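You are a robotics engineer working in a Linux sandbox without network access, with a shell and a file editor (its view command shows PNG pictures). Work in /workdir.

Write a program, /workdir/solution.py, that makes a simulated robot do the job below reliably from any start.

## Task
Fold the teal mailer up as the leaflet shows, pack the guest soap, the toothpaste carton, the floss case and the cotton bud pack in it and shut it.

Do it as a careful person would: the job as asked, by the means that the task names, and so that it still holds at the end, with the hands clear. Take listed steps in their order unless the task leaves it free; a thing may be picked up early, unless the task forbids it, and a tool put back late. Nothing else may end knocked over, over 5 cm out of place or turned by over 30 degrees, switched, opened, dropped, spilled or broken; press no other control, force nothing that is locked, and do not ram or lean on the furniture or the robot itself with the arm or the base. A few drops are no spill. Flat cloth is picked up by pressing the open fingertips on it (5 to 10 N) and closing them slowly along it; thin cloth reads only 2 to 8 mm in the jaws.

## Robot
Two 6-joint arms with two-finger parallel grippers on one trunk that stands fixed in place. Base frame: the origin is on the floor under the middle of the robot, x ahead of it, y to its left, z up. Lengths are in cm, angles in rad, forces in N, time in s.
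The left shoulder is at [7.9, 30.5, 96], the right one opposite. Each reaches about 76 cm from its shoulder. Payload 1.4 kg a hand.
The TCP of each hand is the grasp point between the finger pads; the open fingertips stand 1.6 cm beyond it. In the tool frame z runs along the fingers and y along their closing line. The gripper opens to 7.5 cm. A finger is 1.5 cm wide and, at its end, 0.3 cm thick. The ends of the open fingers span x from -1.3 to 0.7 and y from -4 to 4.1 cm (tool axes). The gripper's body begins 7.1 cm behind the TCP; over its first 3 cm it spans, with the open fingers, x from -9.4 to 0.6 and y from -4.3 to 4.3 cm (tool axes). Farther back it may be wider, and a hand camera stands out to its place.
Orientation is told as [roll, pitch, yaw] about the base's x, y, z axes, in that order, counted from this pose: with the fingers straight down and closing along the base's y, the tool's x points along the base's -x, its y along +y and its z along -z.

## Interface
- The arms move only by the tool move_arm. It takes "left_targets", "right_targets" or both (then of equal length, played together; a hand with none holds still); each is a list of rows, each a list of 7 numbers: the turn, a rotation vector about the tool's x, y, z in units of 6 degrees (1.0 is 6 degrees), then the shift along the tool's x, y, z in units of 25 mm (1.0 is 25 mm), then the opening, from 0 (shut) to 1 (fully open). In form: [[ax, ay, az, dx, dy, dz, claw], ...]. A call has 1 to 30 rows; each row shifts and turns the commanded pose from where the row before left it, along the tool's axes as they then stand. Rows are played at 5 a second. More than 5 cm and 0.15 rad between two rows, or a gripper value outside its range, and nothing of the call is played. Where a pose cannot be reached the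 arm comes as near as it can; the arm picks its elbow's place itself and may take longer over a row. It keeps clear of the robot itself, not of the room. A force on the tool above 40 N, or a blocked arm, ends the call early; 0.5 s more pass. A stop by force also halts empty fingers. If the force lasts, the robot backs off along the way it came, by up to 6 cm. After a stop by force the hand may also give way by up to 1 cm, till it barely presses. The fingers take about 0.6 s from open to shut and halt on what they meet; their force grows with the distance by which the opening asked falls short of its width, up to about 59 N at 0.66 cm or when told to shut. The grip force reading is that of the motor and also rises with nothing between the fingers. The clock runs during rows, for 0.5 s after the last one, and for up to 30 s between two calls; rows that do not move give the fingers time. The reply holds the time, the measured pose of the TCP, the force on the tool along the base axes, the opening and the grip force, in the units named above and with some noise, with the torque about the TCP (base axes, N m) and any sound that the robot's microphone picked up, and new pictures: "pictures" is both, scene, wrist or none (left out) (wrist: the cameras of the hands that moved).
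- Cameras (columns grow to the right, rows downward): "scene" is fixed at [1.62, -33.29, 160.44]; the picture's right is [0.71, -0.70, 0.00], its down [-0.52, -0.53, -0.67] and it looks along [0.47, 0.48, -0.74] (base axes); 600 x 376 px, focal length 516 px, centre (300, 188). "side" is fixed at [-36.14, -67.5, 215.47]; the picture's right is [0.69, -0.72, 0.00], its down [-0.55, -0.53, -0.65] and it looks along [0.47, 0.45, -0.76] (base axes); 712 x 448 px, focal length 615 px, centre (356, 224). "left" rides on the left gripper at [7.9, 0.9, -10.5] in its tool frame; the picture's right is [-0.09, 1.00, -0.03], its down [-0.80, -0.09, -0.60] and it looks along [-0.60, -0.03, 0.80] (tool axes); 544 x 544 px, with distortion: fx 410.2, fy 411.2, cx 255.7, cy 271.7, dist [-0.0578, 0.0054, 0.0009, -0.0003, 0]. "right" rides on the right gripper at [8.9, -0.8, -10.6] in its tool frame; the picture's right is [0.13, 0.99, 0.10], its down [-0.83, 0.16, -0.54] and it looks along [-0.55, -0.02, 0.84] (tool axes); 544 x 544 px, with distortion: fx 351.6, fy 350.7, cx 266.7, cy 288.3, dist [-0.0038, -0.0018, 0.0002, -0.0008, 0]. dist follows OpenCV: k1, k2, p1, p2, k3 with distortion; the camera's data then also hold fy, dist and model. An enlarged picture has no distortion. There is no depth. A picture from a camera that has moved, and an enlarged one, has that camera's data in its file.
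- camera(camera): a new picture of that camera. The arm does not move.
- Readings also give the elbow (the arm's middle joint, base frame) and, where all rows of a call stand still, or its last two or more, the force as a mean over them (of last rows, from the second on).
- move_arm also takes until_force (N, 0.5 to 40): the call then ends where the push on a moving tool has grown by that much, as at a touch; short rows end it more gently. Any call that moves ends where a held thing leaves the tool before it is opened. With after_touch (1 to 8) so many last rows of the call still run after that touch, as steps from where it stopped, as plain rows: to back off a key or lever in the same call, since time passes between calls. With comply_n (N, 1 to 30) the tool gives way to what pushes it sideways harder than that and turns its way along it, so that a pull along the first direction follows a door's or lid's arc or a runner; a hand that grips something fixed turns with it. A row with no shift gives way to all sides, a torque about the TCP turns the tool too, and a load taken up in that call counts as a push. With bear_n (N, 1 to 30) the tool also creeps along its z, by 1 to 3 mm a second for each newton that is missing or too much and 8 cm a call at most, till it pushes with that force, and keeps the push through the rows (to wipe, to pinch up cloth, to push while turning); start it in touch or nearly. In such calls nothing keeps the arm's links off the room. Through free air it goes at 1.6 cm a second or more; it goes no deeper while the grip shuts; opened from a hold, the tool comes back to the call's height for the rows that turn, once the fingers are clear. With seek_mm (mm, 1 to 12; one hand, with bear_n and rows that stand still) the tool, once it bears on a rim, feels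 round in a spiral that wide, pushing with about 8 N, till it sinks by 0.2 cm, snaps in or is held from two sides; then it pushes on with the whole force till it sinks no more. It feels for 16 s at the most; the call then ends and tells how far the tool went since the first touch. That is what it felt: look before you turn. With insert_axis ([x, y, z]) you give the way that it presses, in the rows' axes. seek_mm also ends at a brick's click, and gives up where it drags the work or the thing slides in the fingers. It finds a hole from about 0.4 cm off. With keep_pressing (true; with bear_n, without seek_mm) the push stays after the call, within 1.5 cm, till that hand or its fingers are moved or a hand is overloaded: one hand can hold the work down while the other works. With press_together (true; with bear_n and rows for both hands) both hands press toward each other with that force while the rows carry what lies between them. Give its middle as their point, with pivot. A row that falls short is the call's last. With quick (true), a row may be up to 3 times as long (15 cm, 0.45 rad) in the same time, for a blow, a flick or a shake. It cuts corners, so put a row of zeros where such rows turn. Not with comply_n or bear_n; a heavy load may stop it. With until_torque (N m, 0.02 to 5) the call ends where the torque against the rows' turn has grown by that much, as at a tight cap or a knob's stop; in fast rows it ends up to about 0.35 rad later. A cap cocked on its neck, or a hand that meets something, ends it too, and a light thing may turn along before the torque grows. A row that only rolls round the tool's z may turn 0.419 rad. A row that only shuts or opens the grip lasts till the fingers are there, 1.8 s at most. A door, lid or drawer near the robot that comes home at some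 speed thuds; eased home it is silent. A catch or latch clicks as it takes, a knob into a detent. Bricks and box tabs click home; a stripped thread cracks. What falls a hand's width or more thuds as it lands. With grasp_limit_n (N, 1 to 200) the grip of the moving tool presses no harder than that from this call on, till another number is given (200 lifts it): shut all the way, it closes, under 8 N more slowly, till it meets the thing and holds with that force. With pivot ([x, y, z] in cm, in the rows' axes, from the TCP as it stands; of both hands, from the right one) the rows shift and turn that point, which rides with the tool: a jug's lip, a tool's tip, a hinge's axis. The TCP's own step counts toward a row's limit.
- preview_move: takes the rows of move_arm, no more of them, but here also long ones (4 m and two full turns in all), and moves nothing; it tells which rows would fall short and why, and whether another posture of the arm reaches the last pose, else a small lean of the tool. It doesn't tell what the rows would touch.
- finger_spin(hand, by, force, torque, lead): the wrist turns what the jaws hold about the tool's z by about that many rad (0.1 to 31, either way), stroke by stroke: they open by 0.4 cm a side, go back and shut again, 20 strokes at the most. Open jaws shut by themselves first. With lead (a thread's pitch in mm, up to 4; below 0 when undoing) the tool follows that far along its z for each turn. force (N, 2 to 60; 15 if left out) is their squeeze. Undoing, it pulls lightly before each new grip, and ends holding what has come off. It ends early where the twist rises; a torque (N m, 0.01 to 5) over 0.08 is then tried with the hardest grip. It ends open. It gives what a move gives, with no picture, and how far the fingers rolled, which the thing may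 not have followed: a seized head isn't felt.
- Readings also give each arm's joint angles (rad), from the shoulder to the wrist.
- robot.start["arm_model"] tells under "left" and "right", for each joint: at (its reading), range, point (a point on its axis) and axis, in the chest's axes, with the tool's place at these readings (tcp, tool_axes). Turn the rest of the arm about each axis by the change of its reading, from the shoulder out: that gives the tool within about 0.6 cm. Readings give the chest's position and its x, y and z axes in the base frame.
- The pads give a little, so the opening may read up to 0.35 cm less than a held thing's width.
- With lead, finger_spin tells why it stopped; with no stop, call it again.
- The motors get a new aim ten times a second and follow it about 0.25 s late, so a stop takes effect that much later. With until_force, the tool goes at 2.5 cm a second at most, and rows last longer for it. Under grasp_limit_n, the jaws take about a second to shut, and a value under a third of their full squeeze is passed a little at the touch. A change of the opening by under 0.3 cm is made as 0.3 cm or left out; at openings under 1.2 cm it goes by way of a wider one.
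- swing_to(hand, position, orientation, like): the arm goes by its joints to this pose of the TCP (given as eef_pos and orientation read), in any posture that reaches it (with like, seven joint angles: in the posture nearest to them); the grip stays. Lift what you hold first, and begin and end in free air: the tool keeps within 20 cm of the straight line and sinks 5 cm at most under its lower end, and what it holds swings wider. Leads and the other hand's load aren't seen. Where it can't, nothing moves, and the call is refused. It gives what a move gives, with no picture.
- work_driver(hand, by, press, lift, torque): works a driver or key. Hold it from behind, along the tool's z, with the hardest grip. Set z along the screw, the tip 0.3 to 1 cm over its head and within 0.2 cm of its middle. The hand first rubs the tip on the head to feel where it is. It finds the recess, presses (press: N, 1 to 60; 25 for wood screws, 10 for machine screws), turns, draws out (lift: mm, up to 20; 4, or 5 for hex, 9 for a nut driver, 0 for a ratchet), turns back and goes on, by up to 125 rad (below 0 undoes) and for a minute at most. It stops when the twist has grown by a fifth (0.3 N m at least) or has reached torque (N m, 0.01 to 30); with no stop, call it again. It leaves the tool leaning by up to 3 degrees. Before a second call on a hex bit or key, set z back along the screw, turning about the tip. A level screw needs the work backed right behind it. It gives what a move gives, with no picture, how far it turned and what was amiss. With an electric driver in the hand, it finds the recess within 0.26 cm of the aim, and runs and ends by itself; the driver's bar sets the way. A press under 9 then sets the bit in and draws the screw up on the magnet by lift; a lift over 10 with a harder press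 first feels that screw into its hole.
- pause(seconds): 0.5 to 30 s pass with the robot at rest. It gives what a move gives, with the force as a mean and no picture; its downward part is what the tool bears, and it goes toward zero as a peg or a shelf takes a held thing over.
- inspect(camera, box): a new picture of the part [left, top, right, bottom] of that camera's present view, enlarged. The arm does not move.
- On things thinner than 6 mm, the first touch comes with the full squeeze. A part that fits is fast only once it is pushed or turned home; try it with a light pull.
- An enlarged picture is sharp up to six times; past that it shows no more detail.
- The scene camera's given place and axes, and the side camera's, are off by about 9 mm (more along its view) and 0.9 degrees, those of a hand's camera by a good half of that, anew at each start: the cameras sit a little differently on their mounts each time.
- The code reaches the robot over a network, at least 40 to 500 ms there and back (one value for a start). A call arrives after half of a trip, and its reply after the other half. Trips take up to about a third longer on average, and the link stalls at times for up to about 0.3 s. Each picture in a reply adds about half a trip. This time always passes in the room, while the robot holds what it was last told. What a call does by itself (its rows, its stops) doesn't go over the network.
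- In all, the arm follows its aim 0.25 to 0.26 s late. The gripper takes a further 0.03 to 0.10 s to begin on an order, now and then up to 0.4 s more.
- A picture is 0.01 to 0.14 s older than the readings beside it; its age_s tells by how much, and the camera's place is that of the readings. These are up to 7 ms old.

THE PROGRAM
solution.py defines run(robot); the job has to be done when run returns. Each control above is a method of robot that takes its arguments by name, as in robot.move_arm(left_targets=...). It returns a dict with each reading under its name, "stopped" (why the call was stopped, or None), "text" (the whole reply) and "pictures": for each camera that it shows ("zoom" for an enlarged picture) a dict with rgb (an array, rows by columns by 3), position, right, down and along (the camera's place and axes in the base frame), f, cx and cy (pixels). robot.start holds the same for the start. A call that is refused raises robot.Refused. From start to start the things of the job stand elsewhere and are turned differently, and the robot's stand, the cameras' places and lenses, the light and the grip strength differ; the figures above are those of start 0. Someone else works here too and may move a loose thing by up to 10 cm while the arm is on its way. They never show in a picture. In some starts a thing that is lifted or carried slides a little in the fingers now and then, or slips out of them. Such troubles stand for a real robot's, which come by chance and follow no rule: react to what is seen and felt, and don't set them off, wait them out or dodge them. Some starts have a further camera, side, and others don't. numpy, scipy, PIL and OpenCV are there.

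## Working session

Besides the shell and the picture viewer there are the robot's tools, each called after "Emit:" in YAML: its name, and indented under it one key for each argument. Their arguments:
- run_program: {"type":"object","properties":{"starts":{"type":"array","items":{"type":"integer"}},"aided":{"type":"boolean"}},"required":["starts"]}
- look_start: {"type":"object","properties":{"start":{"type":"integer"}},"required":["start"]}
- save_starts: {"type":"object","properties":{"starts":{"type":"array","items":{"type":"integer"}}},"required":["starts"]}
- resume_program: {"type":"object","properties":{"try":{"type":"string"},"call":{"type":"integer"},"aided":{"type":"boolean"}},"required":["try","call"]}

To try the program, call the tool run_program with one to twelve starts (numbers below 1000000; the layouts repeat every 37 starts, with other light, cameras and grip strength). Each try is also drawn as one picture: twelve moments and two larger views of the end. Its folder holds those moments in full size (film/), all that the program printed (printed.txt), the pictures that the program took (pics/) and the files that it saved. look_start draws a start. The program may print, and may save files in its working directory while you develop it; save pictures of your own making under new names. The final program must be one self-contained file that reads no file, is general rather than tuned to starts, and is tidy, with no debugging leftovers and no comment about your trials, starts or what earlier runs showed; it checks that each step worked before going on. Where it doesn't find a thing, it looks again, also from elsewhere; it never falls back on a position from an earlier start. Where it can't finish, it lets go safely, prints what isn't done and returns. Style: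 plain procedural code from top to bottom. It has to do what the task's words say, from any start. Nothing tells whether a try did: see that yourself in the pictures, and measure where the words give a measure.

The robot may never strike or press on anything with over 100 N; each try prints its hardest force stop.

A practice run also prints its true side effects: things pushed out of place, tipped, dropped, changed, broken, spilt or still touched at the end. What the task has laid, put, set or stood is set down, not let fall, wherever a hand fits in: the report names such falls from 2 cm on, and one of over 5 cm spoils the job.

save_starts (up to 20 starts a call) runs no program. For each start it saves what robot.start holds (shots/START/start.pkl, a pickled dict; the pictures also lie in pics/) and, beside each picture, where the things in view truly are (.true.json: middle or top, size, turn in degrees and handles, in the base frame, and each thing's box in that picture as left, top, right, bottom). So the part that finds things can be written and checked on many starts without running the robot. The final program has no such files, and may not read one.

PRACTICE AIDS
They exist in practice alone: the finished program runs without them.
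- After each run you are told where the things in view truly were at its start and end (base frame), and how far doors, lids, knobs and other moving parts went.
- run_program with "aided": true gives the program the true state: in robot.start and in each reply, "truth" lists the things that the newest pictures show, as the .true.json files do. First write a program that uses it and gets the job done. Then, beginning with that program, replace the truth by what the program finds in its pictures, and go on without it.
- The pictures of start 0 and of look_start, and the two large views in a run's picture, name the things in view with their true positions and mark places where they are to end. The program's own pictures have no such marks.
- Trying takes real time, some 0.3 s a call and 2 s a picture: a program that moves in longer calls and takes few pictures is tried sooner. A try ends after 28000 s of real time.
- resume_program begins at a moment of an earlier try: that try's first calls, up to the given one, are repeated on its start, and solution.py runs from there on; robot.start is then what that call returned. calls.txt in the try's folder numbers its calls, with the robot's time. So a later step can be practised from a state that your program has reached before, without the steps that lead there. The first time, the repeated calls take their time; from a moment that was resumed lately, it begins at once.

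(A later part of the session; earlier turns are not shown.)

Emit:
run_program:
  starts: [80,88,89,91,92,93,111,112,113,114,115,116]
  aided: true

```text
start 80: the program ran to its end; ended at 1568 s after 717 calls; force stops 0; side effects: none; picture: runs/102_start80/film.png
truly, at the start (base frame, cm): teal mailer middle [44.5, 4.7, 73.3], turned -155.0 degrees; guest soap middle [64.9, -36.7, 74.2], turned 57.0 degrees; teal mailer inside top [44.7, 4.3, 73.5], turned -155.0 degrees; toothpaste carton middle [60.5, 33.5, 74.2], turned -46.0 degrees; floss case middle [32.0, 24.9, 74.0], turned -123.0 degrees; cotton bud pack middle [34.7, -20.1, 74.1], turned 63.0 degrees; teal mailer right front ear middle [29.4, 7.4, 73.3], turned to -0.0 degrees (shut 90.0, open 0.0); teal mailer front wall middle [40.8, 12.8, 73.3], turned to 0.0 degrees (shut 90.0, open 0.0); teal mailer right outer wall middle [32.4, -0.9, 73.3], turned to -0.0 degrees (shut 90.0, open 0.0); teal mailer right wall top middle [29.3, -2.4, 73.3], turned to -0.0 degrees (shut 90.0, open 0.0); teal mailer right inner wall middle [26.3, -3.8, 73.3], turned to -0.0 degrees (shut 90.0, open 0.0); teal mailer right back ear middle [36.8, -8.6, 73.3], turned to 0.0 degrees (shut 90.0, open 0.0); teal mailer right lid wing middle [41.6, -16.3, 73.3], turned to 0.0 degrees (shut 90.0, open 0.0); teal mailer left front ear middle [52.3, 18.0, 73.3], turned to -0.0 degrees (shut 90.0, open 0.0); teal mailer back wall middle [48.3, -3.4, 73.3], turned to -0.0 degrees (shut 90.0, open 0.0); teal mailer left outer wall middle [56.7, 10.4, 73.3], turned to -0.0 degrees (shut 90.0, open 0.0)
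truly, at the end (base frame, cm): teal mailer middle [41.7, -0.4, 73.3], turned -90.0 degrees; guest soap middle [44.4, 3.9, 74.5], turned -88.0 degrees; teal mailer inside top [42.1, -0.4, 73.5], turned -90.0 degrees; toothpaste carton middle [39.8, 2.5, 74.5], turned -89.0 degrees; floss case middle [38.9, -6.1, 74.3], turned -179.0 degrees; cotton bud pack middle [44.7, -4.0, 74.4], turned 90.0 degrees
truly, parts that move: teal mailer right front ear turns from 90 (shut) to 0 (open) degrees: -0 at the start, -27.9 to 172 on the way, 89.5 at the end; teal mailer front wall turns from 90 (shut) to 0 (open) degrees: 0 at the start, 0 to 146.7 on the way, 89.4 at the end; teal mailer right outer wall turns from 90 (shut) to 0 (open) degrees: -0 at the start, -0 to 90.5 on the way, 89.6 at the end; teal mailer right wall top turns from 90 (shut) to 0 (open) degrees: -0 at the start, -0.3 to 98.9 on the way, 92.1 at the end; teal mailer right inner wall turns from 90 (shut) to 0 (open) degrees: -0 at the start, -0 to 110 on the way, 87.3 at the end; teal mailer right back ear turns from 90 (shut) to 0 (open) degrees: 0 at the start, -36.1 to 172 on the way, 89.5 at the end; teal mailer right lid wing turns from 90 (shut) to 0 (open) degrees: 0 at the start, 0 to 172 on the way, 95.2 at the end; teal mailer left front ear turns from 90 (shut) to 0 (open) degrees: -0 at the start, -27.9 to 171.9 on the way, 89.5 at the end
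The mailer is folded, packed and shut.
calls 717 pics 189 real 1666 retries ['set the guest soap aside', 'set the guest soap aside', 'set the guest soap aside', 'set the guest soap aside']

start 88: the program ran to its end; ended at 1545 s after 723 calls; force stops 0; side effects: none; picture: runs/102_start88/film.png
truly, at the start (base frame, cm): teal mailer middle [45.2, -3.1, 74.3], turned -47.0 degrees; guest soap middle [48.7, -27.3, 75.2], turned -113.0 degrees; teal mailer inside top [45.5, -2.8, 74.5], turned -47.0 degrees; toothpaste carton middle [44.5, 27.5, 75.2], turned 108.0 degrees; floss case middle [33.1, -27.2, 75.0], turned 40.0 degrees; cotton bud pack middle [38.7, 23.2, 75.1], turned -78.0 degrees; teal mailer left inner wall middle [31.6, 11.7, 74.3], turned to 0.0 degrees (shut 90.0, open 0.0); teal mailer left wall top middle [33.9, 9.2, 74.3], turned to 0.0 degrees (shut 90.0, open 0.0); teal mailer left outer wall middle [36.2, 6.8, 74.3], turned to -0.0 degrees (shut 90.0, open 0.0); teal mailer left front ear middle [30.2, 0.2, 74.3], turned to -0.0 degrees (shut 90.0, open 0.0); teal mailer left back ear middle [43.2, 12.1, 74.3], turned to 0.0 degrees (shut 90.0, open 0.0); teal mailer front wall middle [38.6, -9.2, 74.3], turned to 0.0 degrees (shut 90.0, open 0.0); teal mailer left lid wing middle [50.6, 17.4, 74.3], turned to 0.0 degrees (shut 90.0, open 0.0); teal mailer right front ear middle [47.3, -18.4, 74.3], turned to -0.0 degrees (shut 90.0, open 0.0); teal mailer back wall middle [51.8, 2.9, 74.3], turned to -0.0 degrees (shut 90.0, open 0.0); teal mailer lid middle [58.3, 8.9, 74.3], turned to -0.0 degrees (shut 90.0, open 0.0)
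truly, at the end (base frame, cm): teal mailer middle [41.1, 0.4, 74.3], turned -89.0 degrees; guest soap middle [43.8, 4.9, 75.5], turned -88.0 degrees; teal mailer inside top [41.5, 0.4, 74.5], turned -89.0 degrees; toothpaste carton middle [39.1, 3.0, 75.5], turned 92.0 degrees; floss case middle [38.8, -4.4, 75.3], turned 95.0 degrees; cotton bud pack middle [44.3, -3.3, 75.4], turned -90.0 degrees
truly, parts that move: teal mailer left inner wall turns from 90 (shut) to 0 (open) degrees: 0 at the start, 0 to 109.1 on the way, 88.9 at the end; teal mailer left wall top turns from 90 (shut) to 0 (open) degrees: 0 at the start, 0 to 98.2 on the way, 90.4 at the end; teal mailer left outer wall turns from 90 (shut) to 0 (open) degrees: -0 at the start, -0 to 90.4 on the way, 89.6 at the end; teal mailer left front ear turns from 90 (shut) to 0 (open) degrees: -0 at the start, -28.7 to 172 on the way, 89.6 at the end; teal mailer left back ear turns from 90 (shut) to 0 (open) degrees: 0 at the start, -61.9 to 172 on the way, 89.6 at the end; teal mailer front wall turns from 90 (shut) to 0 (open) degrees: 0 at the start, 0 to 147.1 on the way, 89.4 at the end; teal mailer left lid wing turns from 90 (shut) to 0 (open) degrees: 0 at the start, 0 to 172 on the way, 93.7 at the end; teal mailer right front ear turns from 90 (shut) to 0 (open) degrees: -0 at the start, -28.7 to 172 on the way, 89.5 at the end
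The mailer is folded, packed and shut.
calls 723 pics 190 real 1678 retries []

start 89: the program ran to its end; ended at 1670 s after 720 calls; force stops 0; side effects: none; picture: runs/102_start89/film.png
truly, at the start (base frame, cm): teal mailer middle [43.2, 2.8, 73.5], turned -106.0 degrees; guest soap middle [46.4, -27.1, 74.3], turned 170.0 degrees; teal mailer inside top [43.6, 2.7, 73.6], turned -106.0 degrees; toothpaste carton middle [44.7, 46.2, 74.3], turned 146.0 degrees; floss case middle [58.5, -31.3, 74.2], turned 87.0 degrees; cotton bud pack middle [33.3, 28.2, 74.2], turned -55.0 degrees; teal mailer left front ear middle [38.1, 17.4, 73.5], turned to -0.0 degrees (shut 90.0, open 0.0); teal mailer left outer wall middle [46.8, 15.7, 73.5], turned to -0.0 degrees (shut 90.0, open 0.0); teal mailer left wall top middle [47.8, 19.0, 73.5], turned to 0.0 degrees (shut 90.0, open 0.0); teal mailer front wall middle [34.6, 5.3, 73.5], turned to 0.0 degrees (shut 90.0, open 0.0); teal mailer left inner wall middle [48.7, 22.2, 73.5], turned to 0.0 degrees (shut 90.0, open 0.0); teal mailer left back ear middle [55.1, 12.6, 73.5], turned to 0.0 degrees (shut 90.0, open 0.0); teal mailer back wall middle [51.8, 0.4, 73.5], turned to -0.0 degrees (shut 90.0, open 0.0); teal mailer right front ear middle [31.3, -6.9, 73.5], turned to -0.0 degrees (shut 90.0, open 0.0); teal mailer right outer wall middle [39.5, -10.0, 73.5], turned to -0.0 degrees (shut 90.0, open 0.0); teal mailer left lid wing middle [63.5, 9.0, 73.5], turned to 0.0 degrees (shut 90.0, open 0.0)
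truly, at the end (base frame, cm): teal mailer middle [40.1, -0.2, 73.5], turned -90.0 degrees; guest soap middle [42.6, 4.1, 74.6], turned -89.0 degrees; teal mailer inside top [40.5, -0.2, 73.6], turned -90.0 degrees; toothpaste carton middle [37.9, 2.6, 74.6], turned 91.0 degrees; floss case middle [37.5, -5.1, 74.5], turned -178.0 degrees; cotton bud pack middle [43.1, -4.1, 74.5], turned -90.0 degrees
truly, parts that move: teal mailer left front ear turns from 90 (shut) to 0 (open) degrees: -0 at the start, -22 to 171.5 on the way, 89.5 at the end; teal mailer left outer wall turns from 90 (shut) to 0 (open) degrees: -0 at the start, -0 to 90.9 on the way, 89.5 at the end; teal mailer left wall top turns from 90 (shut) to 0 (open) degrees: 0 at the start, 0 to 94.6 on the way, 89.2 at the end; teal mailer front wall turns from 90 (shut) to 0 (open) degrees: 0 at the start, 0 to 144.2 on the way, 89.4 at the end; teal mailer left inner wall turns from 90 (shut) to 0 (open) degrees: 0 at the start, 0 to 110 on the way, 90.2 at the end; teal mailer left back ear turns from 90 (shut) to 0 (open) degrees: 0 at the start, -13.6 to 172 on the way, 89.5 at the end; teal mailer back wall turns from 90 (shut) to 0 (open) degrees: -0 at the start, -0 to 146.9 on the way, 91 at the end; teal mailer right front ear turns from 90 (shut) to 0 (open) degrees: -0 at the start, -22 to 172 on the way, 89.5 at the end
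The mailer is folded, packed and shut.
calls 720 pics 196 real 1765 retries []

start 91: the program ran to its end; ended at 1489 s after 760 calls; force stops 0; side effects: none; picture: runs/102_start91/film.png
truly, at the start (base frame, cm): teal mailer middle [40.9, 0.4, 75.1], turned -95.0 degrees; guest soap middle [57.0, -22.8, 75.9], turned 168.0 degrees; teal mailer inside top [41.3, 0.3, 75.2], turned -95.0 degrees; toothpaste carton middle [49.2, -33.0, 75.9], turned 66.0 degrees; floss case middle [53.7, 22.1, 75.8], turned 169.0 degrees; cotton bud pack middle [42.5, 32.0, 75.8], turned -46.0 degrees; teal mailer left front ear middle [33.2, 13.7, 75.1], turned to -0.0 degrees (shut 90.0, open 0.0); teal mailer left wall top middle [42.4, 17.1, 75.1], turned to 0.0 degrees (shut 90.0, open 0.0); teal mailer left inner wall middle [42.7, 20.4, 75.1], turned to 0.0 degrees (shut 90.0, open 0.0); teal mailer left outer wall middle [42.1, 13.7, 75.1], turned to -0.0 degrees (shut 90.0, open 0.0); teal mailer left back ear middle [50.8, 12.2, 75.1], turned to 0.0 degrees (shut 90.0, open 0.0); teal mailer front wall middle [32.0, 1.2, 75.1], turned to 0.0 degrees (shut 90.0, open 0.0); teal mailer back wall middle [49.8, -0.4, 75.1], turned to -0.0 degrees (shut 90.0, open 0.0); teal mailer left lid wing middle [59.7, 10.2, 75.1], turned to 0.0 degrees (shut 90.0, open 0.0); teal mailer right front ear middle [31.0, -11.4, 75.1], turned to -0.0 degrees (shut 90.0, open 0.0); teal mailer right inner wall middle [39.1, -19.7, 75.1], turned to 0.0 degrees (shut 90.0, open 0.0)
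truly, at the end (base frame, cm): teal mailer middle [40.9, 0.6, 75.1], turned -89.0 degrees; guest soap middle [43.2, 5.2, 76.2], turned -87.0 degrees; toothpaste carton middle [38.4, 3.6, 76.2], turned 89.0 degrees; floss case middle [39.0, -5.3, 76.1], turned 94.0 degrees; cotton bud pack middle [44.2, -3.0, 76.1], turned -89.0 degrees
truly, parts that move: teal mailer left front ear turns from 90 (shut) to 0 (open) degrees: -0 at the start, -27.9 to 170.8 on the way, 89.5 at the end; teal mailer left wall top turns from 90 (shut) to 0 (open) degrees: 0 at the start, 0 to 98.8 on the way, 89.5 at the end; teal mailer left inner wall turns from 90 (shut) to 0 (open) degrees: 0 at the start, 0 to 108.8 on the way, 89.8 at the end; teal mailer left outer wall turns from 90 (shut) to 0 (open) degrees: -0 at the start, -0 to 90.5 on the way, 89.5 at the end; teal mailer left back ear turns from 90 (shut) to 0 (open) degrees: 0 at the start, -28 to 172 on the way, 89.5 at the end; teal mailer front wall turns from 90 (shut) to 0 (open) degrees: 0 at the start, 0 to 146.9 on the way, 89.4 at the end; teal mailer back wall turns from 90 (shut) to 0 (open) degrees: -0 at the start, -0 to 147 on the way, 90.9 at the end; teal mailer left lid wing turns from 90 (shut) to 0 (open) degrees: 0 at the start, 0 to 172 on the way, 93.9 at the end
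The mailer is folded, packed and shut.
calls 760 pics 206 real 1596 retries ['pack the toothpaste carton', 'pack the toothpaste carton']

start 92: the program ran to its end; ended at 1584 s after 696 calls; force stops 0; side effects: none; picture: runs/102_start92/film.png
truly, at the start (base frame, cm): teal mailer middle [43.5, 0.5, 74.0], turned 145.0 degrees; guest soap middle [24.3, -39.2, 74.9], turned -38.0 degrees; teal mailer inside top [43.3, 0.2, 74.2], turned 145.0 degrees; toothpaste carton middle [40.9, 20.9, 74.9], turned -6.0 degrees; floss case middle [33.1, -50.1, 74.7], turned -22.0 degrees; cotton bud pack middle [54.2, 30.3, 74.8], turned -28.0 degrees; teal mailer lid middle [33.4, -14.0, 74.0], turned to -0.0 degrees (shut 90.0, open 0.0); teal mailer tuck flap middle [28.5, -20.9, 74.0], turned to -0.0 degrees (shut 90.0, open 0.0); teal mailer right lid wing middle [23.9, -7.5, 74.0], turned to 0.0 degrees (shut 90.0, open 0.0); teal mailer back wall middle [38.4, -6.8, 74.0], turned to -0.0 degrees (shut 90.0, open 0.0); teal mailer left lid wing middle [42.7, -20.7, 74.0], turned to 0.0 degrees (shut 90.0, open 0.0); teal mailer right back ear middle [28.2, 0.5, 74.0], turned to 0.0 degrees (shut 90.0, open 0.0); teal mailer left back ear middle [48.8, -14.0, 74.0], turned to 0.0 degrees (shut 90.0, open 0.0); teal mailer right outer wall middle [32.6, 8.2, 74.0], turned to -0.0 degrees (shut 90.0, open 0.0); teal mailer right wall top middle [29.8, 10.1, 74.0], turned to 0.0 degrees (shut 90.0, open 0.0); teal mailer left outer wall middle [54.5, -7.2, 74.0], turned to -0.0 degrees (shut 90.0, open 0.0)
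truly, at the end (base frame, cm): teal mailer middle [40.8, 0.0, 74.0], turned -89.0 degrees; guest soap middle [43.6, 4.1, 75.2], turned 91.0 degrees; teal mailer inside top [41.2, 0.0, 74.2], turned -89.0 degrees; toothpaste carton middle [38.7, 2.9, 75.2], turned -87.0 degrees; floss case middle [38.3, -5.3, 75.0], turned 97.0 degrees; cotton bud pack middle [43.8, -3.8, 75.1], turned -89.0 degrees
truly, parts that move: teal mailer lid turns from 90 (shut) to 0 (open) degrees: -0 at the start, -39.4 to 91.3 on the way, 91.3 at the end; teal mailer tuck flap turns from 90 (shut) to 0 (open) degrees: -0 at the start, -0 to 133.8 on the way, 88.3 at the end; teal mailer right lid wing turns from 90 (shut) to 0 (open) degrees: 0 at the start, -1.4 to 172 on the way, 95.4 at the end; teal mailer back wall turns from 90 (shut) to 0 (open) degrees: -0 at the start, -0 to 146.8 on the way, 91.3 at the end; teal mailer left lid wing turns from 90 (shut) to 0 (open) degrees: 0 at the start, 0 to 172 on the way, 94.8 at the end; teal mailer right back ear turns from 90 (shut) to 0 (open) degrees: 0 at the start, -27.9 to 172 on the way, 89.5 at the end; teal mailer left back ear turns from 90 (shut) to 0 (open) degrees: 0 at the start, -13.5 to 172 on the way, 89.5 at the end; teal mailer right outer wall turns from 90 (shut) to 0 (open) degrees: -0 at the start, -0 to 90.5 on the way, 89.5 at the end
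The mailer is folded, packed and shut.
calls 696 pics 184 real 1771 retries []

start 93: the program ran to its end; ended at 1553 s after 751 calls; force stops 0; side effects: none; picture: runs/102_start93/film.png
truly, at the start (base frame, cm): teal mailer middle [38.4, 15.6, 73.4], turned -96.0 degrees; guest soap middle [41.1, -14.6, 74.3], turned -66.0 degrees; teal mailer inside top [38.8, 15.6, 73.6], turned -96.0 degrees; toothpaste carton middle [51.6, 34.1, 74.3], turned 102.0 degrees; floss case middle [59.8, -8.0, 74.1], turned -79.0 degrees; cotton bud pack middle [54.9, 47.3, 74.2], turned -49.0 degrees; teal mailer right front ear middle [28.3, 4.0, 73.4], turned to -0.0 degrees (shut 90.0, open 0.0); teal mailer right wall top middle [36.6, -1.1, 73.4], turned to 0.0 degrees (shut 90.0, open 0.0); teal mailer right inner wall middle [36.2, -4.4, 73.4], turned to 0.0 degrees (shut 90.0, open 0.0); teal mailer right outer wall middle [37.0, 2.3, 73.4], turned to -0.0 degrees (shut 90.0, open 0.0); teal mailer left front ear middle [31.0, 29.1, 73.4], turned to -0.0 degrees (shut 90.0, open 0.0); teal mailer front wall middle [29.5, 16.6, 73.4], turned to 0.0 degrees (shut 90.0, open 0.0); teal mailer left outer wall middle [39.9, 28.9, 73.4], turned to -0.0 degrees (shut 90.0, open 0.0); teal mailer right back ear middle [45.8, 2.1, 73.4], turned to 0.0 degrees (shut 90.0, open 0.0); teal mailer left wall top middle [40.2, 32.3, 73.4], turned to 0.0 degrees (shut 90.0, open 0.0); teal mailer left inner wall middle [40.6, 35.6, 73.4], turned to 0.0 degrees (shut 90.0, open 0.0)
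truly, at the end (base frame, cm): teal mailer middle [42.2, 0.4, 73.4], turned -90.0 degrees; teal mailer inside top [42.6, 0.4, 73.6], turned -90.0 degrees; toothpaste carton middle [40.2, 3.0, 74.6], turned 91.0 degrees; floss case middle [39.7, -4.6, 74.4], turned 4.0 degrees; cotton bud pack middle [45.3, -3.5, 74.5], turned -89.0 degrees
truly, parts that move: teal mailer right front ear turns from 90 (shut) to 0 (open) degrees: -0 at the start, -11.9 to 172 on the way, 89.5 at the end; teal mailer right wall top turns from 90 (shut) to 0 (open) degrees: 0 at the start, 0 to 99.1 on the way, 89.6 at the end; teal mailer right inner wall turns from 90 (shut) to 0 (open) degrees: 0 at the start, 0 to 109.7 on the way, 89.7 at the end; teal mailer right outer wall turns from 90 (shut) to 0 (open) degrees: -0 at the start, -0 to 90.5 on the way, 89.5 at the end; teal mailer left front ear turns from 90 (shut) to 0 (open) degrees: -0 at the start, -11.9 to 172 on the way, 89.5 at the end; teal mailer front wall turns from 90 (shut) to 0 (open) degrees: 0 at the start, 0 to 140.5 on the way, 89.4 at the end; teal mailer left outer wall turns from 90 (shut) to 0 (open) degrees: -0 at the start, -0 to 91.6 on the way, 89.5 at the end; teal mailer right back ear turns from 90 (shut) to 0 (open) degrees: 0 at the start, -30.2 to 170.2 on the way, 89.5 at the end
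The mailer is folded, packed and shut.
calls 751 pics 197 real 1659 retries ['pack the guest soap']

start 111: the program ran to its end; ended at 1567 s after 799 calls; force stops 0; side effects: none; picture: runs/102_start111/film.png
truly, at the start (base frame, cm): teal mailer middle [40.7, 19.9, 73.9], turned -97.0 degrees; guest soap middle [54.3, 47.6, 74.7], turned -84.0 degrees; teal mailer inside top [41.1, 19.8, 74.0], turned -97.0 degrees; toothpaste carton middle [69.0, 0.3, 74.7], turned -58.0 degrees; floss case middle [41.3, 50.4, 74.6], turned -47.0 degrees; cotton bud pack middle [51.7, -20.3, 74.6], turned 56.0 degrees; teal mailer left front ear middle [33.4, 33.4, 73.9], turned to -0.0 degrees (shut 90.0, open 0.0); teal mailer left inner wall middle [43.0, 39.9, 73.9], turned to 0.0 degrees (shut 90.0, open 0.0); teal mailer left wall top middle [42.6, 36.5, 73.9], turned to 0.0 degrees (shut 90.0, open 0.0); teal mailer left outer wall middle [42.3, 33.2, 73.9], turned to -0.0 degrees (shut 90.0, open 0.0); teal mailer right inner wall middle [38.4, -0.1, 73.9], turned to 0.0 degrees (shut 90.0, open 0.0); teal mailer front wall middle [31.8, 20.9, 73.9], turned to 0.0 degrees (shut 90.0, open 0.0)
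truly, at the end (base frame, cm): teal mailer middle [41.5, -0.2, 73.9], turned -89.0 degrees; guest soap middle [44.0, 4.2, 75.0], turned 91.0 degrees; teal mailer inside top [41.9, -0.2, 74.0], turned -89.0 degrees; toothpaste carton middle [39.2, 2.8, 75.0], turned -88.0 degrees; floss case middle [39.1, -6.1, 74.9], turned -178.0 degrees; cotton bud pack middle [44.7, -4.1, 74.9], turned 90.0 degrees
truly, parts that move: teal mailer left front ear turns from 90 (shut) to 0 (open) degrees: -0 at the start, -27.9 to 170.2 on the way, 89.5 at the end; teal mailer left inner wall turns from 90 (shut) to 0 (open) degrees: 0 at the start, 0 to 109.6 on the way, 90.1 at the end; teal mailer left wall top turns from 90 (shut) to 0 (open) degrees: 0 at the start, -0.3 to 98.7 on the way, 89.2 at the end; teal mailer left outer wall turns from 90 (shut) to 0 (open) degrees: -0 at the start, -0 to 90.5 on the way, 89.5 at the end; teal mailer right inner wall turns from 90 (shut) to 0 (open) degrees: 0 at the start, 0 to 108 on the way, 89.9 at the end; teal mailer front wall turns from 90 (shut) to 0 (open) degrees: 0 at the start, 0 to 146.9 on the way, 89.4 at the end; teal mailer right front ear turns from 90 (shut) to 0 (open) degrees: -0 at the start, -27.9 to 172 on the way, 89.5 at the end; teal mailer right outer wall turns from 90 (shut) to 0 (open) degrees: -0 at the start, -0.1 to 90.5 on the way, 89.5 at the end
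The mailer is folded, packed and shut.
calls 799 pics 207 real 1677 retries ['set the toothpaste carton aside', 'set the toothpaste carton aside', 'pack the guest soap', 'pack the guest soap', 'pack the guest soap']

start 112: the program ran to its end; ended at 1636 s after 729 calls; force stops 0; side effects: none; picture: runs/102_start112/film.png
truly, at the start (base frame, cm): teal mailer middle [41.0, 2.6, 73.8], turned 106.0 degrees; guest soap middle [32.4, 30.6, 74.7], turned -125.0 degrees; teal mailer inside top [40.6, 2.5, 74.0], turned 106.0 degrees; toothpaste carton middle [33.4, -33.6, 74.7], turned -135.0 degrees; floss case middle [56.9, -26.4, 74.5], turned 49.0 degrees; cotton bud pack middle [34.5, 47.4, 74.6], turned 163.0 degrees; teal mailer right wall top middle [36.5, 18.8, 73.8], turned to 0.0 degrees (shut 90.0, open 0.0); teal mailer right outer wall middle [37.4, 15.6, 73.8], turned to -0.0 degrees (shut 90.0, open 0.0); teal mailer right inner wall middle [35.6, 22.0, 73.8], turned to 0.0 degrees (shut 90.0, open 0.0); teal mailer right back ear middle [29.1, 12.4, 73.8], turned to 0.0 degrees (shut 90.0, open 0.0); teal mailer right front ear middle [46.1, 17.2, 73.8], turned to -0.0 degrees (shut 90.0, open 0.0); teal mailer right lid wing middle [20.7, 8.9, 73.8], turned to 0.0 degrees (shut 90.0, open 0.0); teal mailer left lid wing middle [26.9, -13.2, 73.8], turned to 0.0 degrees (shut 90.0, open 0.0); teal mailer back wall middle [32.3, 0.2, 73.8], turned to -0.0 degrees (shut 90.0, open 0.0); teal mailer lid middle [23.9, -2.1, 73.8], turned to -0.0 degrees (shut 90.0, open 0.0); teal mailer front wall middle [49.6, 5.0, 73.8], turned to 0.0 degrees (shut 90.0, open 0.0)
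truly, at the end (base frame, cm): teal mailer middle [41.2, 0.2, 73.8], turned -89.0 degrees; guest soap middle [43.9, 4.8, 75.0], turned 92.0 degrees; teal mailer inside top [41.6, 0.2, 74.0], turned -89.0 degrees; toothpaste carton middle [39.0, 3.2, 75.0], turned -90.0 degrees; floss case middle [38.8, -4.6, 74.8], turned 96.0 degrees; cotton bud pack middle [44.5, -3.4, 74.9], turned 91.0 degrees
truly, parts that move: teal mailer right wall top turns from 90 (shut) to 0 (open) degrees: 0 at the start, 0 to 99 on the way, 90 at the end; teal mailer right outer wall turns from 90 (shut) to 0 (open) degrees: -0 at the start, -0 to 90.5 on the way, 89.5 at the end; teal mailer right inner wall turns from 90 (shut) to 0 (open) degrees: 0 at the start, 0 to 108.5 on the way, 89.4 at the end; teal mailer right back ear turns from 90 (shut) to 0 (open) degrees: 0 at the start, -25 to 172 on the way, 89.5 at the end; teal mailer right front ear turns from 90 (shut) to 0 (open) degrees: -0 at the start, -33.5 to 172 on the way, 89.5 at the end; teal mailer right lid wing turns from 90 (shut) to 0 (open) degrees: 0 at the start, -0.9 to 172 on the way, 94.9 at the end; teal mailer left lid wing turns from 90 (shut) to 0 (open) degrees: 0 at the start, 0 to 172 on the way, 95.1 at the end; teal mailer back wall turns from 90 (shut) to 0 (open) degrees: -0 at the start, -0 to 145.3 on the way, 91 at the end
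The mailer is folded, packed and shut.
calls 729 pics 195 real 1788 retries ['set the floss case aside']

start 113: the program ran to its end; ended at 1414 s after 727 calls; force stops 0; side effects: none; picture: runs/102_start113/film.png
truly, at the start (base frame, cm): teal mailer middle [44.3, 0.2, 73.8], turned -86.0 degrees; guest soap middle [57.4, 19.9, 74.6], turned 105.0 degrees; teal mailer inside top [44.7, 0.2, 73.9], turned -86.0 degrees; toothpaste carton middle [43.5, 29.7, 74.6], turned 152.0 degrees; floss case middle [37.9, -30.4, 74.5], turned 31.0 degrees; cotton bud pack middle [35.0, -24.1, 74.5], turned -172.0 degrees; teal mailer left front ear middle [34.6, 12.1, 73.8], turned to -0.0 degrees (shut 90.0, open 0.0); teal mailer front wall middle [35.4, -0.5, 73.8], turned to 0.0 degrees (shut 90.0, open 0.0); teal mailer left outer wall middle [43.3, 13.5, 73.8], turned to -0.0 degrees (shut 90.0, open 0.0); teal mailer left wall top middle [43.1, 16.9, 73.8], turned to 0.0 degrees (shut 90.0, open 0.0); teal mailer left inner wall middle [42.9, 20.2, 73.8], turned to 0.0 degrees (shut 90.0, open 0.0); teal mailer right front ear middle [36.3, -13.0, 73.8], turned to -0.0 degrees (shut 90.0, open 0.0); teal mailer left back ear middle [52.2, 13.4, 73.8], turned to 0.0 degrees (shut 90.0, open 0.0); teal mailer right outer wall middle [45.2, -13.2, 73.8], turned to -0.0 degrees (shut 90.0, open 0.0); teal mailer right wall top middle [45.4, -16.6, 73.8], turned to 0.0 degrees (shut 90.0, open 0.0); teal mailer right inner wall middle [45.6, -19.9, 73.8], turned to 0.0 degrees (shut 90.0, open 0.0)
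truly, at the end (base frame, cm): teal mailer middle [40.7, -0.1, 73.8], turned -90.0 degrees; guest soap middle [43.7, 4.4, 74.9], turned 91.0 degrees; teal mailer inside top [41.1, -0.1, 73.9], turned -90.0 degrees; toothpaste carton middle [38.9, 2.8, 74.9], turned 92.0 degrees; floss case middle [38.3, -4.8, 74.8], turned 91.0 degrees; cotton bud pack middle [44.0, -3.9, 74.8], turned -91.0 degrees
truly, parts that move: teal mailer left front ear turns from 90 (shut) to 0 (open) degrees: -0 at the start, -33.6 to 172 on the way, 89.6 at the end; teal mailer front wall turns from 90 (shut) to 0 (open) degrees: 0 at the start, 0 to 148.2 on the way, 89.3 at the end; teal mailer left outer wall turns from 90 (shut) to 0 (open) degrees: -0 at the start, -0 to 90.5 on the way, 89.6 at the end; teal mailer left wall top turns from 90 (shut) to 0 (open) degrees: 0 at the start, -0.1 to 98.3 on the way, 88.9 at the end; teal mailer left inner wall turns from 90 (shut) to 0 (open) degrees: 0 at the start, 0 to 111 on the way, 90.4 at the end; teal mailer right front ear turns from 90 (shut) to 0 (open) degrees: -0 at the start, -33.6 to 172 on the way, 89.5 at the end; teal mailer left back ear turns from 90 (shut) to 0 (open) degrees: 0 at the start, -27.9 to 172 on the way, 89.6 at the end; teal mailer right outer wall turns from 90 (shut) to 0 (open) degrees: -0 at the start, -0 to 90.4 on the way, 89.5 at the end
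The mailer is folded, packed and shut.
calls 727 pics 190 real 1572 retries []

start 114: the program ran to its end; ended at 1879 s after 778 calls; force stops 0; side effects: none; picture: runs/102_start114/film.png
truly, at the start (base frame, cm): teal mailer middle [39.7, -1.1, 73.2], turned -119.0 degrees; guest soap middle [22.7, 35.7, 74.0], turned 25.0 degrees; teal mailer inside top [40.0, -1.3, 73.3], turned -119.0 degrees; toothpaste carton middle [40.9, -28.2, 74.0], turned 98.0 degrees; floss case middle [23.8, -25.5, 73.9], turned 95.0 degrees; cotton bud pack middle [46.6, 29.8, 73.9], turned -55.0 degrees; teal mailer right outer wall middle [33.2, -12.8, 73.2], turned to -0.0 degrees (shut 90.0, open 0.0); teal mailer right wall top middle [31.5, -15.8, 73.2], turned to 0.0 degrees (shut 90.0, open 0.0); teal mailer right back ear middle [41.3, -16.4, 73.2], turned to 0.0 degrees (shut 90.0, open 0.0); teal mailer right inner wall middle [29.9, -18.7, 73.2], turned to 0.0 degrees (shut 90.0, open 0.0); teal mailer right front ear middle [25.8, -7.9, 73.2], turned to -0.0 degrees (shut 90.0, open 0.0); teal mailer back wall middle [47.5, -5.5, 73.2], turned to -0.0 degrees (shut 90.0, open 0.0); teal mailer right lid wing middle [49.7, -19.8, 73.2], turned to 0.0 degrees (shut 90.0, open 0.0); teal mailer front wall middle [31.9, 3.2, 73.2], turned to 0.0 degrees (shut 90.0, open 0.0); teal mailer lid middle [55.2, -9.7, 73.2], turned to -0.0 degrees (shut 90.0, open 0.0); teal mailer left front ear middle [38.1, 14.2, 73.2], turned to -0.0 degrees (shut 90.0, open 0.0)
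truly, at the end (base frame, cm): teal mailer middle [40.1, 0.0, 73.2], turned -89.0 degrees; guest soap middle [42.7, 4.5, 74.3], turned -87.0 degrees; toothpaste carton middle [38.1, 2.6, 74.3], turned -90.0 degrees; floss case middle [37.5, -5.4, 74.2], turned 95.0 degrees; cotton bud pack middle [43.0, -3.9, 74.2], turned -89.0 degrees
truly, parts that move: teal mailer right outer wall turns from 90 (shut) to 0 (open) degrees: -0 at the start, -0 to 90.5 on the way, 89.6 at the end; teal mailer right wall top turns from 90 (shut) to 0 (open) degrees: 0 at the start, -0.2 to 98.9 on the way, 87.8 at the end; teal mailer right back ear turns from 90 (shut) to 0 (open) degrees: 0 at the start, -31.5 to 172 on the way, 89.5 at the end; teal mailer right inner wall turns from 90 (shut) to 0 (open) degrees: 0 at the start, 0 to 110.5 on the way, 91.5 at the end; teal mailer right front ear turns from 90 (shut) to 0 (open) degrees: -0 at the start, -27.6 to 172 on the way, 89.5 at the end; teal mailer back wall turns from 90 (shut) to 0 (open) degrees: -0 at the start, -0 to 147.7 on the way, 91 at the end; teal mailer right lid wing turns from 90 (shut) to 0 (open) degrees: 0 at the start, -0.8 to 172 on the way, 94.2 at the end; teal mailer front wall turns from 90 (shut) to 0 (open) degrees: 0 at the start, 0 to 146.2 on the way, 89.3 at the end
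The mailer is folded, packed and shut.
calls 778 pics 201 real 1934 retries []

start 115: the program ran to its end; ended at 1564 s after 737 calls; force stops 0; side effects: none; picture: runs/102_start115/film.png
truly, at the start (base frame, cm): teal mailer middle [42.2, 13.3, 75.0], turned -91.0 degrees; guest soap middle [52.5, 41.4, 75.9], turned -129.0 degrees; teal mailer inside top [42.6, 13.3, 75.2], turned -91.0 degrees; toothpaste carton middle [29.4, 35.4, 75.9], turned 96.0 degrees; floss case middle [65.0, -5.2, 75.7], turned -96.0 degrees; cotton bud pack middle [51.6, -16.7, 75.8], turned 21.0 degrees; teal mailer left front ear middle [33.5, 26.0, 75.0], turned to -0.0 degrees (shut 90.0, open 0.0); teal mailer front wall middle [33.3, 13.4, 75.0], turned to 0.0 degrees (shut 90.0, open 0.0); teal mailer left outer wall middle [42.4, 26.7, 75.0], turned to -0.0 degrees (shut 90.0, open 0.0); teal mailer left wall top middle [42.4, 30.0, 75.0], turned to 0.0 degrees (shut 90.0, open 0.0); teal mailer left inner wall middle [42.4, 33.4, 75.0], turned to 0.0 degrees (shut 90.0, open 0.0); teal mailer left back ear middle [51.2, 25.8, 75.0], turned to 0.0 degrees (shut 90.0, open 0.0); teal mailer back wall middle [51.2, 13.2, 75.0], turned to -0.0 degrees (shut 90.0, open 0.0); teal mailer right front ear middle [33.3, 0.7, 75.0], turned to -0.0 degrees (shut 90.0, open 0.0); teal mailer right outer wall middle [42.1, -0.1, 75.0], turned to -0.0 degrees (shut 90.0, open 0.0); teal mailer right wall top middle [42.0, -3.5, 75.0], turned to 0.0 degrees (shut 90.0, open 0.0)
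truly, at the end (base frame, cm): teal mailer middle [40.3, -0.3, 75.0], turned -90.0 degrees; guest soap middle [43.2, 3.8, 76.2], turned 90.0 degrees; teal mailer inside top [40.7, -0.3, 75.2], turned -90.0 degrees; toothpaste carton middle [38.4, 2.4, 76.2], turned -89.0 degrees; floss case middle [38.0, -5.0, 76.0], turned -2.0 degrees; cotton bud pack middle [43.8, -3.6, 76.1], turned 90.0 degrees
truly, parts that move: teal mailer left front ear turns from 90 (shut) to 0 (open) degrees: -0 at the start, -27.9 to 170.5 on the way, 89.5 at the end; teal mailer front wall turns from 90 (shut) to 0 (open) degrees: 0 at the start, 0 to 146.7 on the way, 89.4 at the end; teal mailer left outer wall turns from 90 (shut) to 0 (open) degrees: -0 at the start, -0 to 90.5 on the way, 89.5 at the end; teal mailer left wall top turns from 90 (shut) to 0 (open) degrees: 0 at the start, -0.2 to 98.5 on the way, 89.4 at the end; teal mailer left inner wall turns from 90 (shut) to 0 (open) degrees: 0 at the start, 0 to 110.6 on the way, 89.9 at the end; teal mailer left back ear turns from 90 (shut) to 0 (open) degrees: 0 at the start, -29.3 to 172 on the way, 89.5 at the end; teal mailer back wall turns from 90 (shut) to 0 (open) degrees: -0 at the start, -0 to 147.3 on the way, 91.2 at the end; teal mailer right front ear turns from 90 (shut) to 0 (open) degrees: -0 at the start, -27.9 to 172 on the way, 89.7 at the end
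The mailer is folded, packed and shut.
calls 737 pics 193 real 1677 retries ['fold the right front ear']

start 116: the program ran to its end; ended at 1427 s after 721 calls; force stops 0; side effects: none; picture: runs/102_start116/film.png
truly, at the start (base frame, cm): teal mailer middle [47.9, 13.7, 73.8], turned -173.0 degrees; guest soap middle [43.8, 33.0, 74.6], turned -107.0 degrees; teal mailer inside top [48.0, 13.3, 73.9], turned -173.0 degrees; toothpaste carton middle [36.7, 49.1, 74.6], turned -56.0 degrees; floss case middle [31.4, -7.9, 74.5], turned 111.0 degrees; cotton bud pack middle [65.1, -17.0, 74.5], turned 30.0 degrees; teal mailer right back ear middle [36.5, 3.4, 73.8], turned to 0.0 degrees (shut 90.0, open 0.0); teal mailer right lid wing middle [38.8, -5.4, 73.8], turned to 0.0 degrees (shut 90.0, open 0.0); teal mailer right inner wall middle [28.0, 11.2, 73.8], turned to 0.0 degrees (shut 90.0, open 0.0); teal mailer right wall top middle [31.3, 11.6, 73.8], turned to -0.0 degrees (shut 90.0, open 0.0); teal mailer right outer wall middle [34.6, 12.0, 73.8], turned to -0.0 degrees (shut 90.0, open 0.0); teal mailer back wall middle [49.1, 4.8, 73.8], turned to -0.0 degrees (shut 90.0, open 0.0); teal mailer lid middle [50.2, -3.9, 73.8], turned to -0.0 degrees (shut 90.0, open 0.0); teal mailer right front ear middle [34.3, 20.9, 73.8], turned to -0.0 degrees (shut 90.0, open 0.0); teal mailer tuck flap middle [51.2, -12.3, 73.8], turned to -0.0 degrees (shut 90.0, open 0.0); teal mailer front wall middle [46.8, 22.6, 73.8], turned to 0.0 degrees (shut 90.0, open 0.0)
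truly, at the end (base frame, cm): teal mailer middle [40.5, 0.0, 73.8], turned -90.0 degrees; guest soap middle [43.1, 4.6, 74.9], turned 90.0 degrees; teal mailer inside top [40.9, 0.0, 73.9], turned -90.0 degrees; toothpaste carton middle [38.4, 3.0, 74.9], turned -89.0 degrees; floss case middle [38.1, -5.1, 74.8], turned 179.0 degrees; cotton bud pack middle [43.9, -3.9, 74.8], turned 91.0 degrees
truly, parts that move: teal mailer right back ear turns from 90 (shut) to 0 (open) degrees: 0 at the start, -42.1 to 172 on the way, 89.5 at the end; teal mailer right lid wing turns from 90 (shut) to 0 (open) degrees: 0 at the start, 0 to 172 on the way, 94.7 at the end; teal mailer right inner wall turns from 90 (shut) to 0 (open) degrees: 0 at the start, 0 to 110.7 on the way, 86.1 at the end; teal mailer right wall top turns from 90 (shut) to 0 (open) degrees: -0 at the start, -0.2 to 98.9 on the way, 93.3 at the end; teal mailer right outer wall turns from 90 (shut) to 0 (open) degrees: -0 at the start, -0 to 90.5 on the way, 89.6 at the end; teal mailer back wall turns from 90 (shut) to 0 (open) degrees: -0 at the start, -0 to 150.2 on the way, 90.8 at the end; teal mailer lid turns from 90 (shut) to 0 (open) degrees: -0 at the start, -42.4 to 91.5 on the way, 91.4 at the end; teal mailer right front ear turns from 90 (shut) to 0 (open) degrees: -0 at the start, -27.2 to 172 on the way, 89.5 at the end
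The mailer is folded, packed and shut.
calls 721 pics 185 real 1590 retries ['set the floss case aside']
```

```bash
cd /workdir && cp -r src old/src_102; ls; ls runs | tail -20; wc -l src/*; grep "FAILED\|!!" runs/102*/log.txt | cut -c1-220 | head -50
```

```text
dev
m.png
m2.png
mk.py
mont.py
mosaic.npy
old
pics
runs
shots
solution.py
src
start0
095_start86
095_start87
096_start80
097_start80
098_start80
099_start76
100_start76
101_start76
102_start111
102_start112
102_start113
102_start114
102_start115
102_start116
102_start80
102_start88
102_start89
102_start91
102_start92
102_start93
   115 src/10_geom.py
   115 src/20_arm.py
   142 src/30_move.py
    72 src/40_see.py
    73 src/50_model.py
   158 src/55_room.py
   258 src/60_calib.py
    52 src/62_views.py
   204 src/64_track.py
   160 src/66_things.py
   154 src/70_touch.py
   323 src/72_handle.py
   131 src/80_walls.py
   159 src/82_sides.py
    73 src/83_pack.py
    94 src/84_lid.py
    87 src/88_job.py
   120 src/90_dev.py
  2490 total
```

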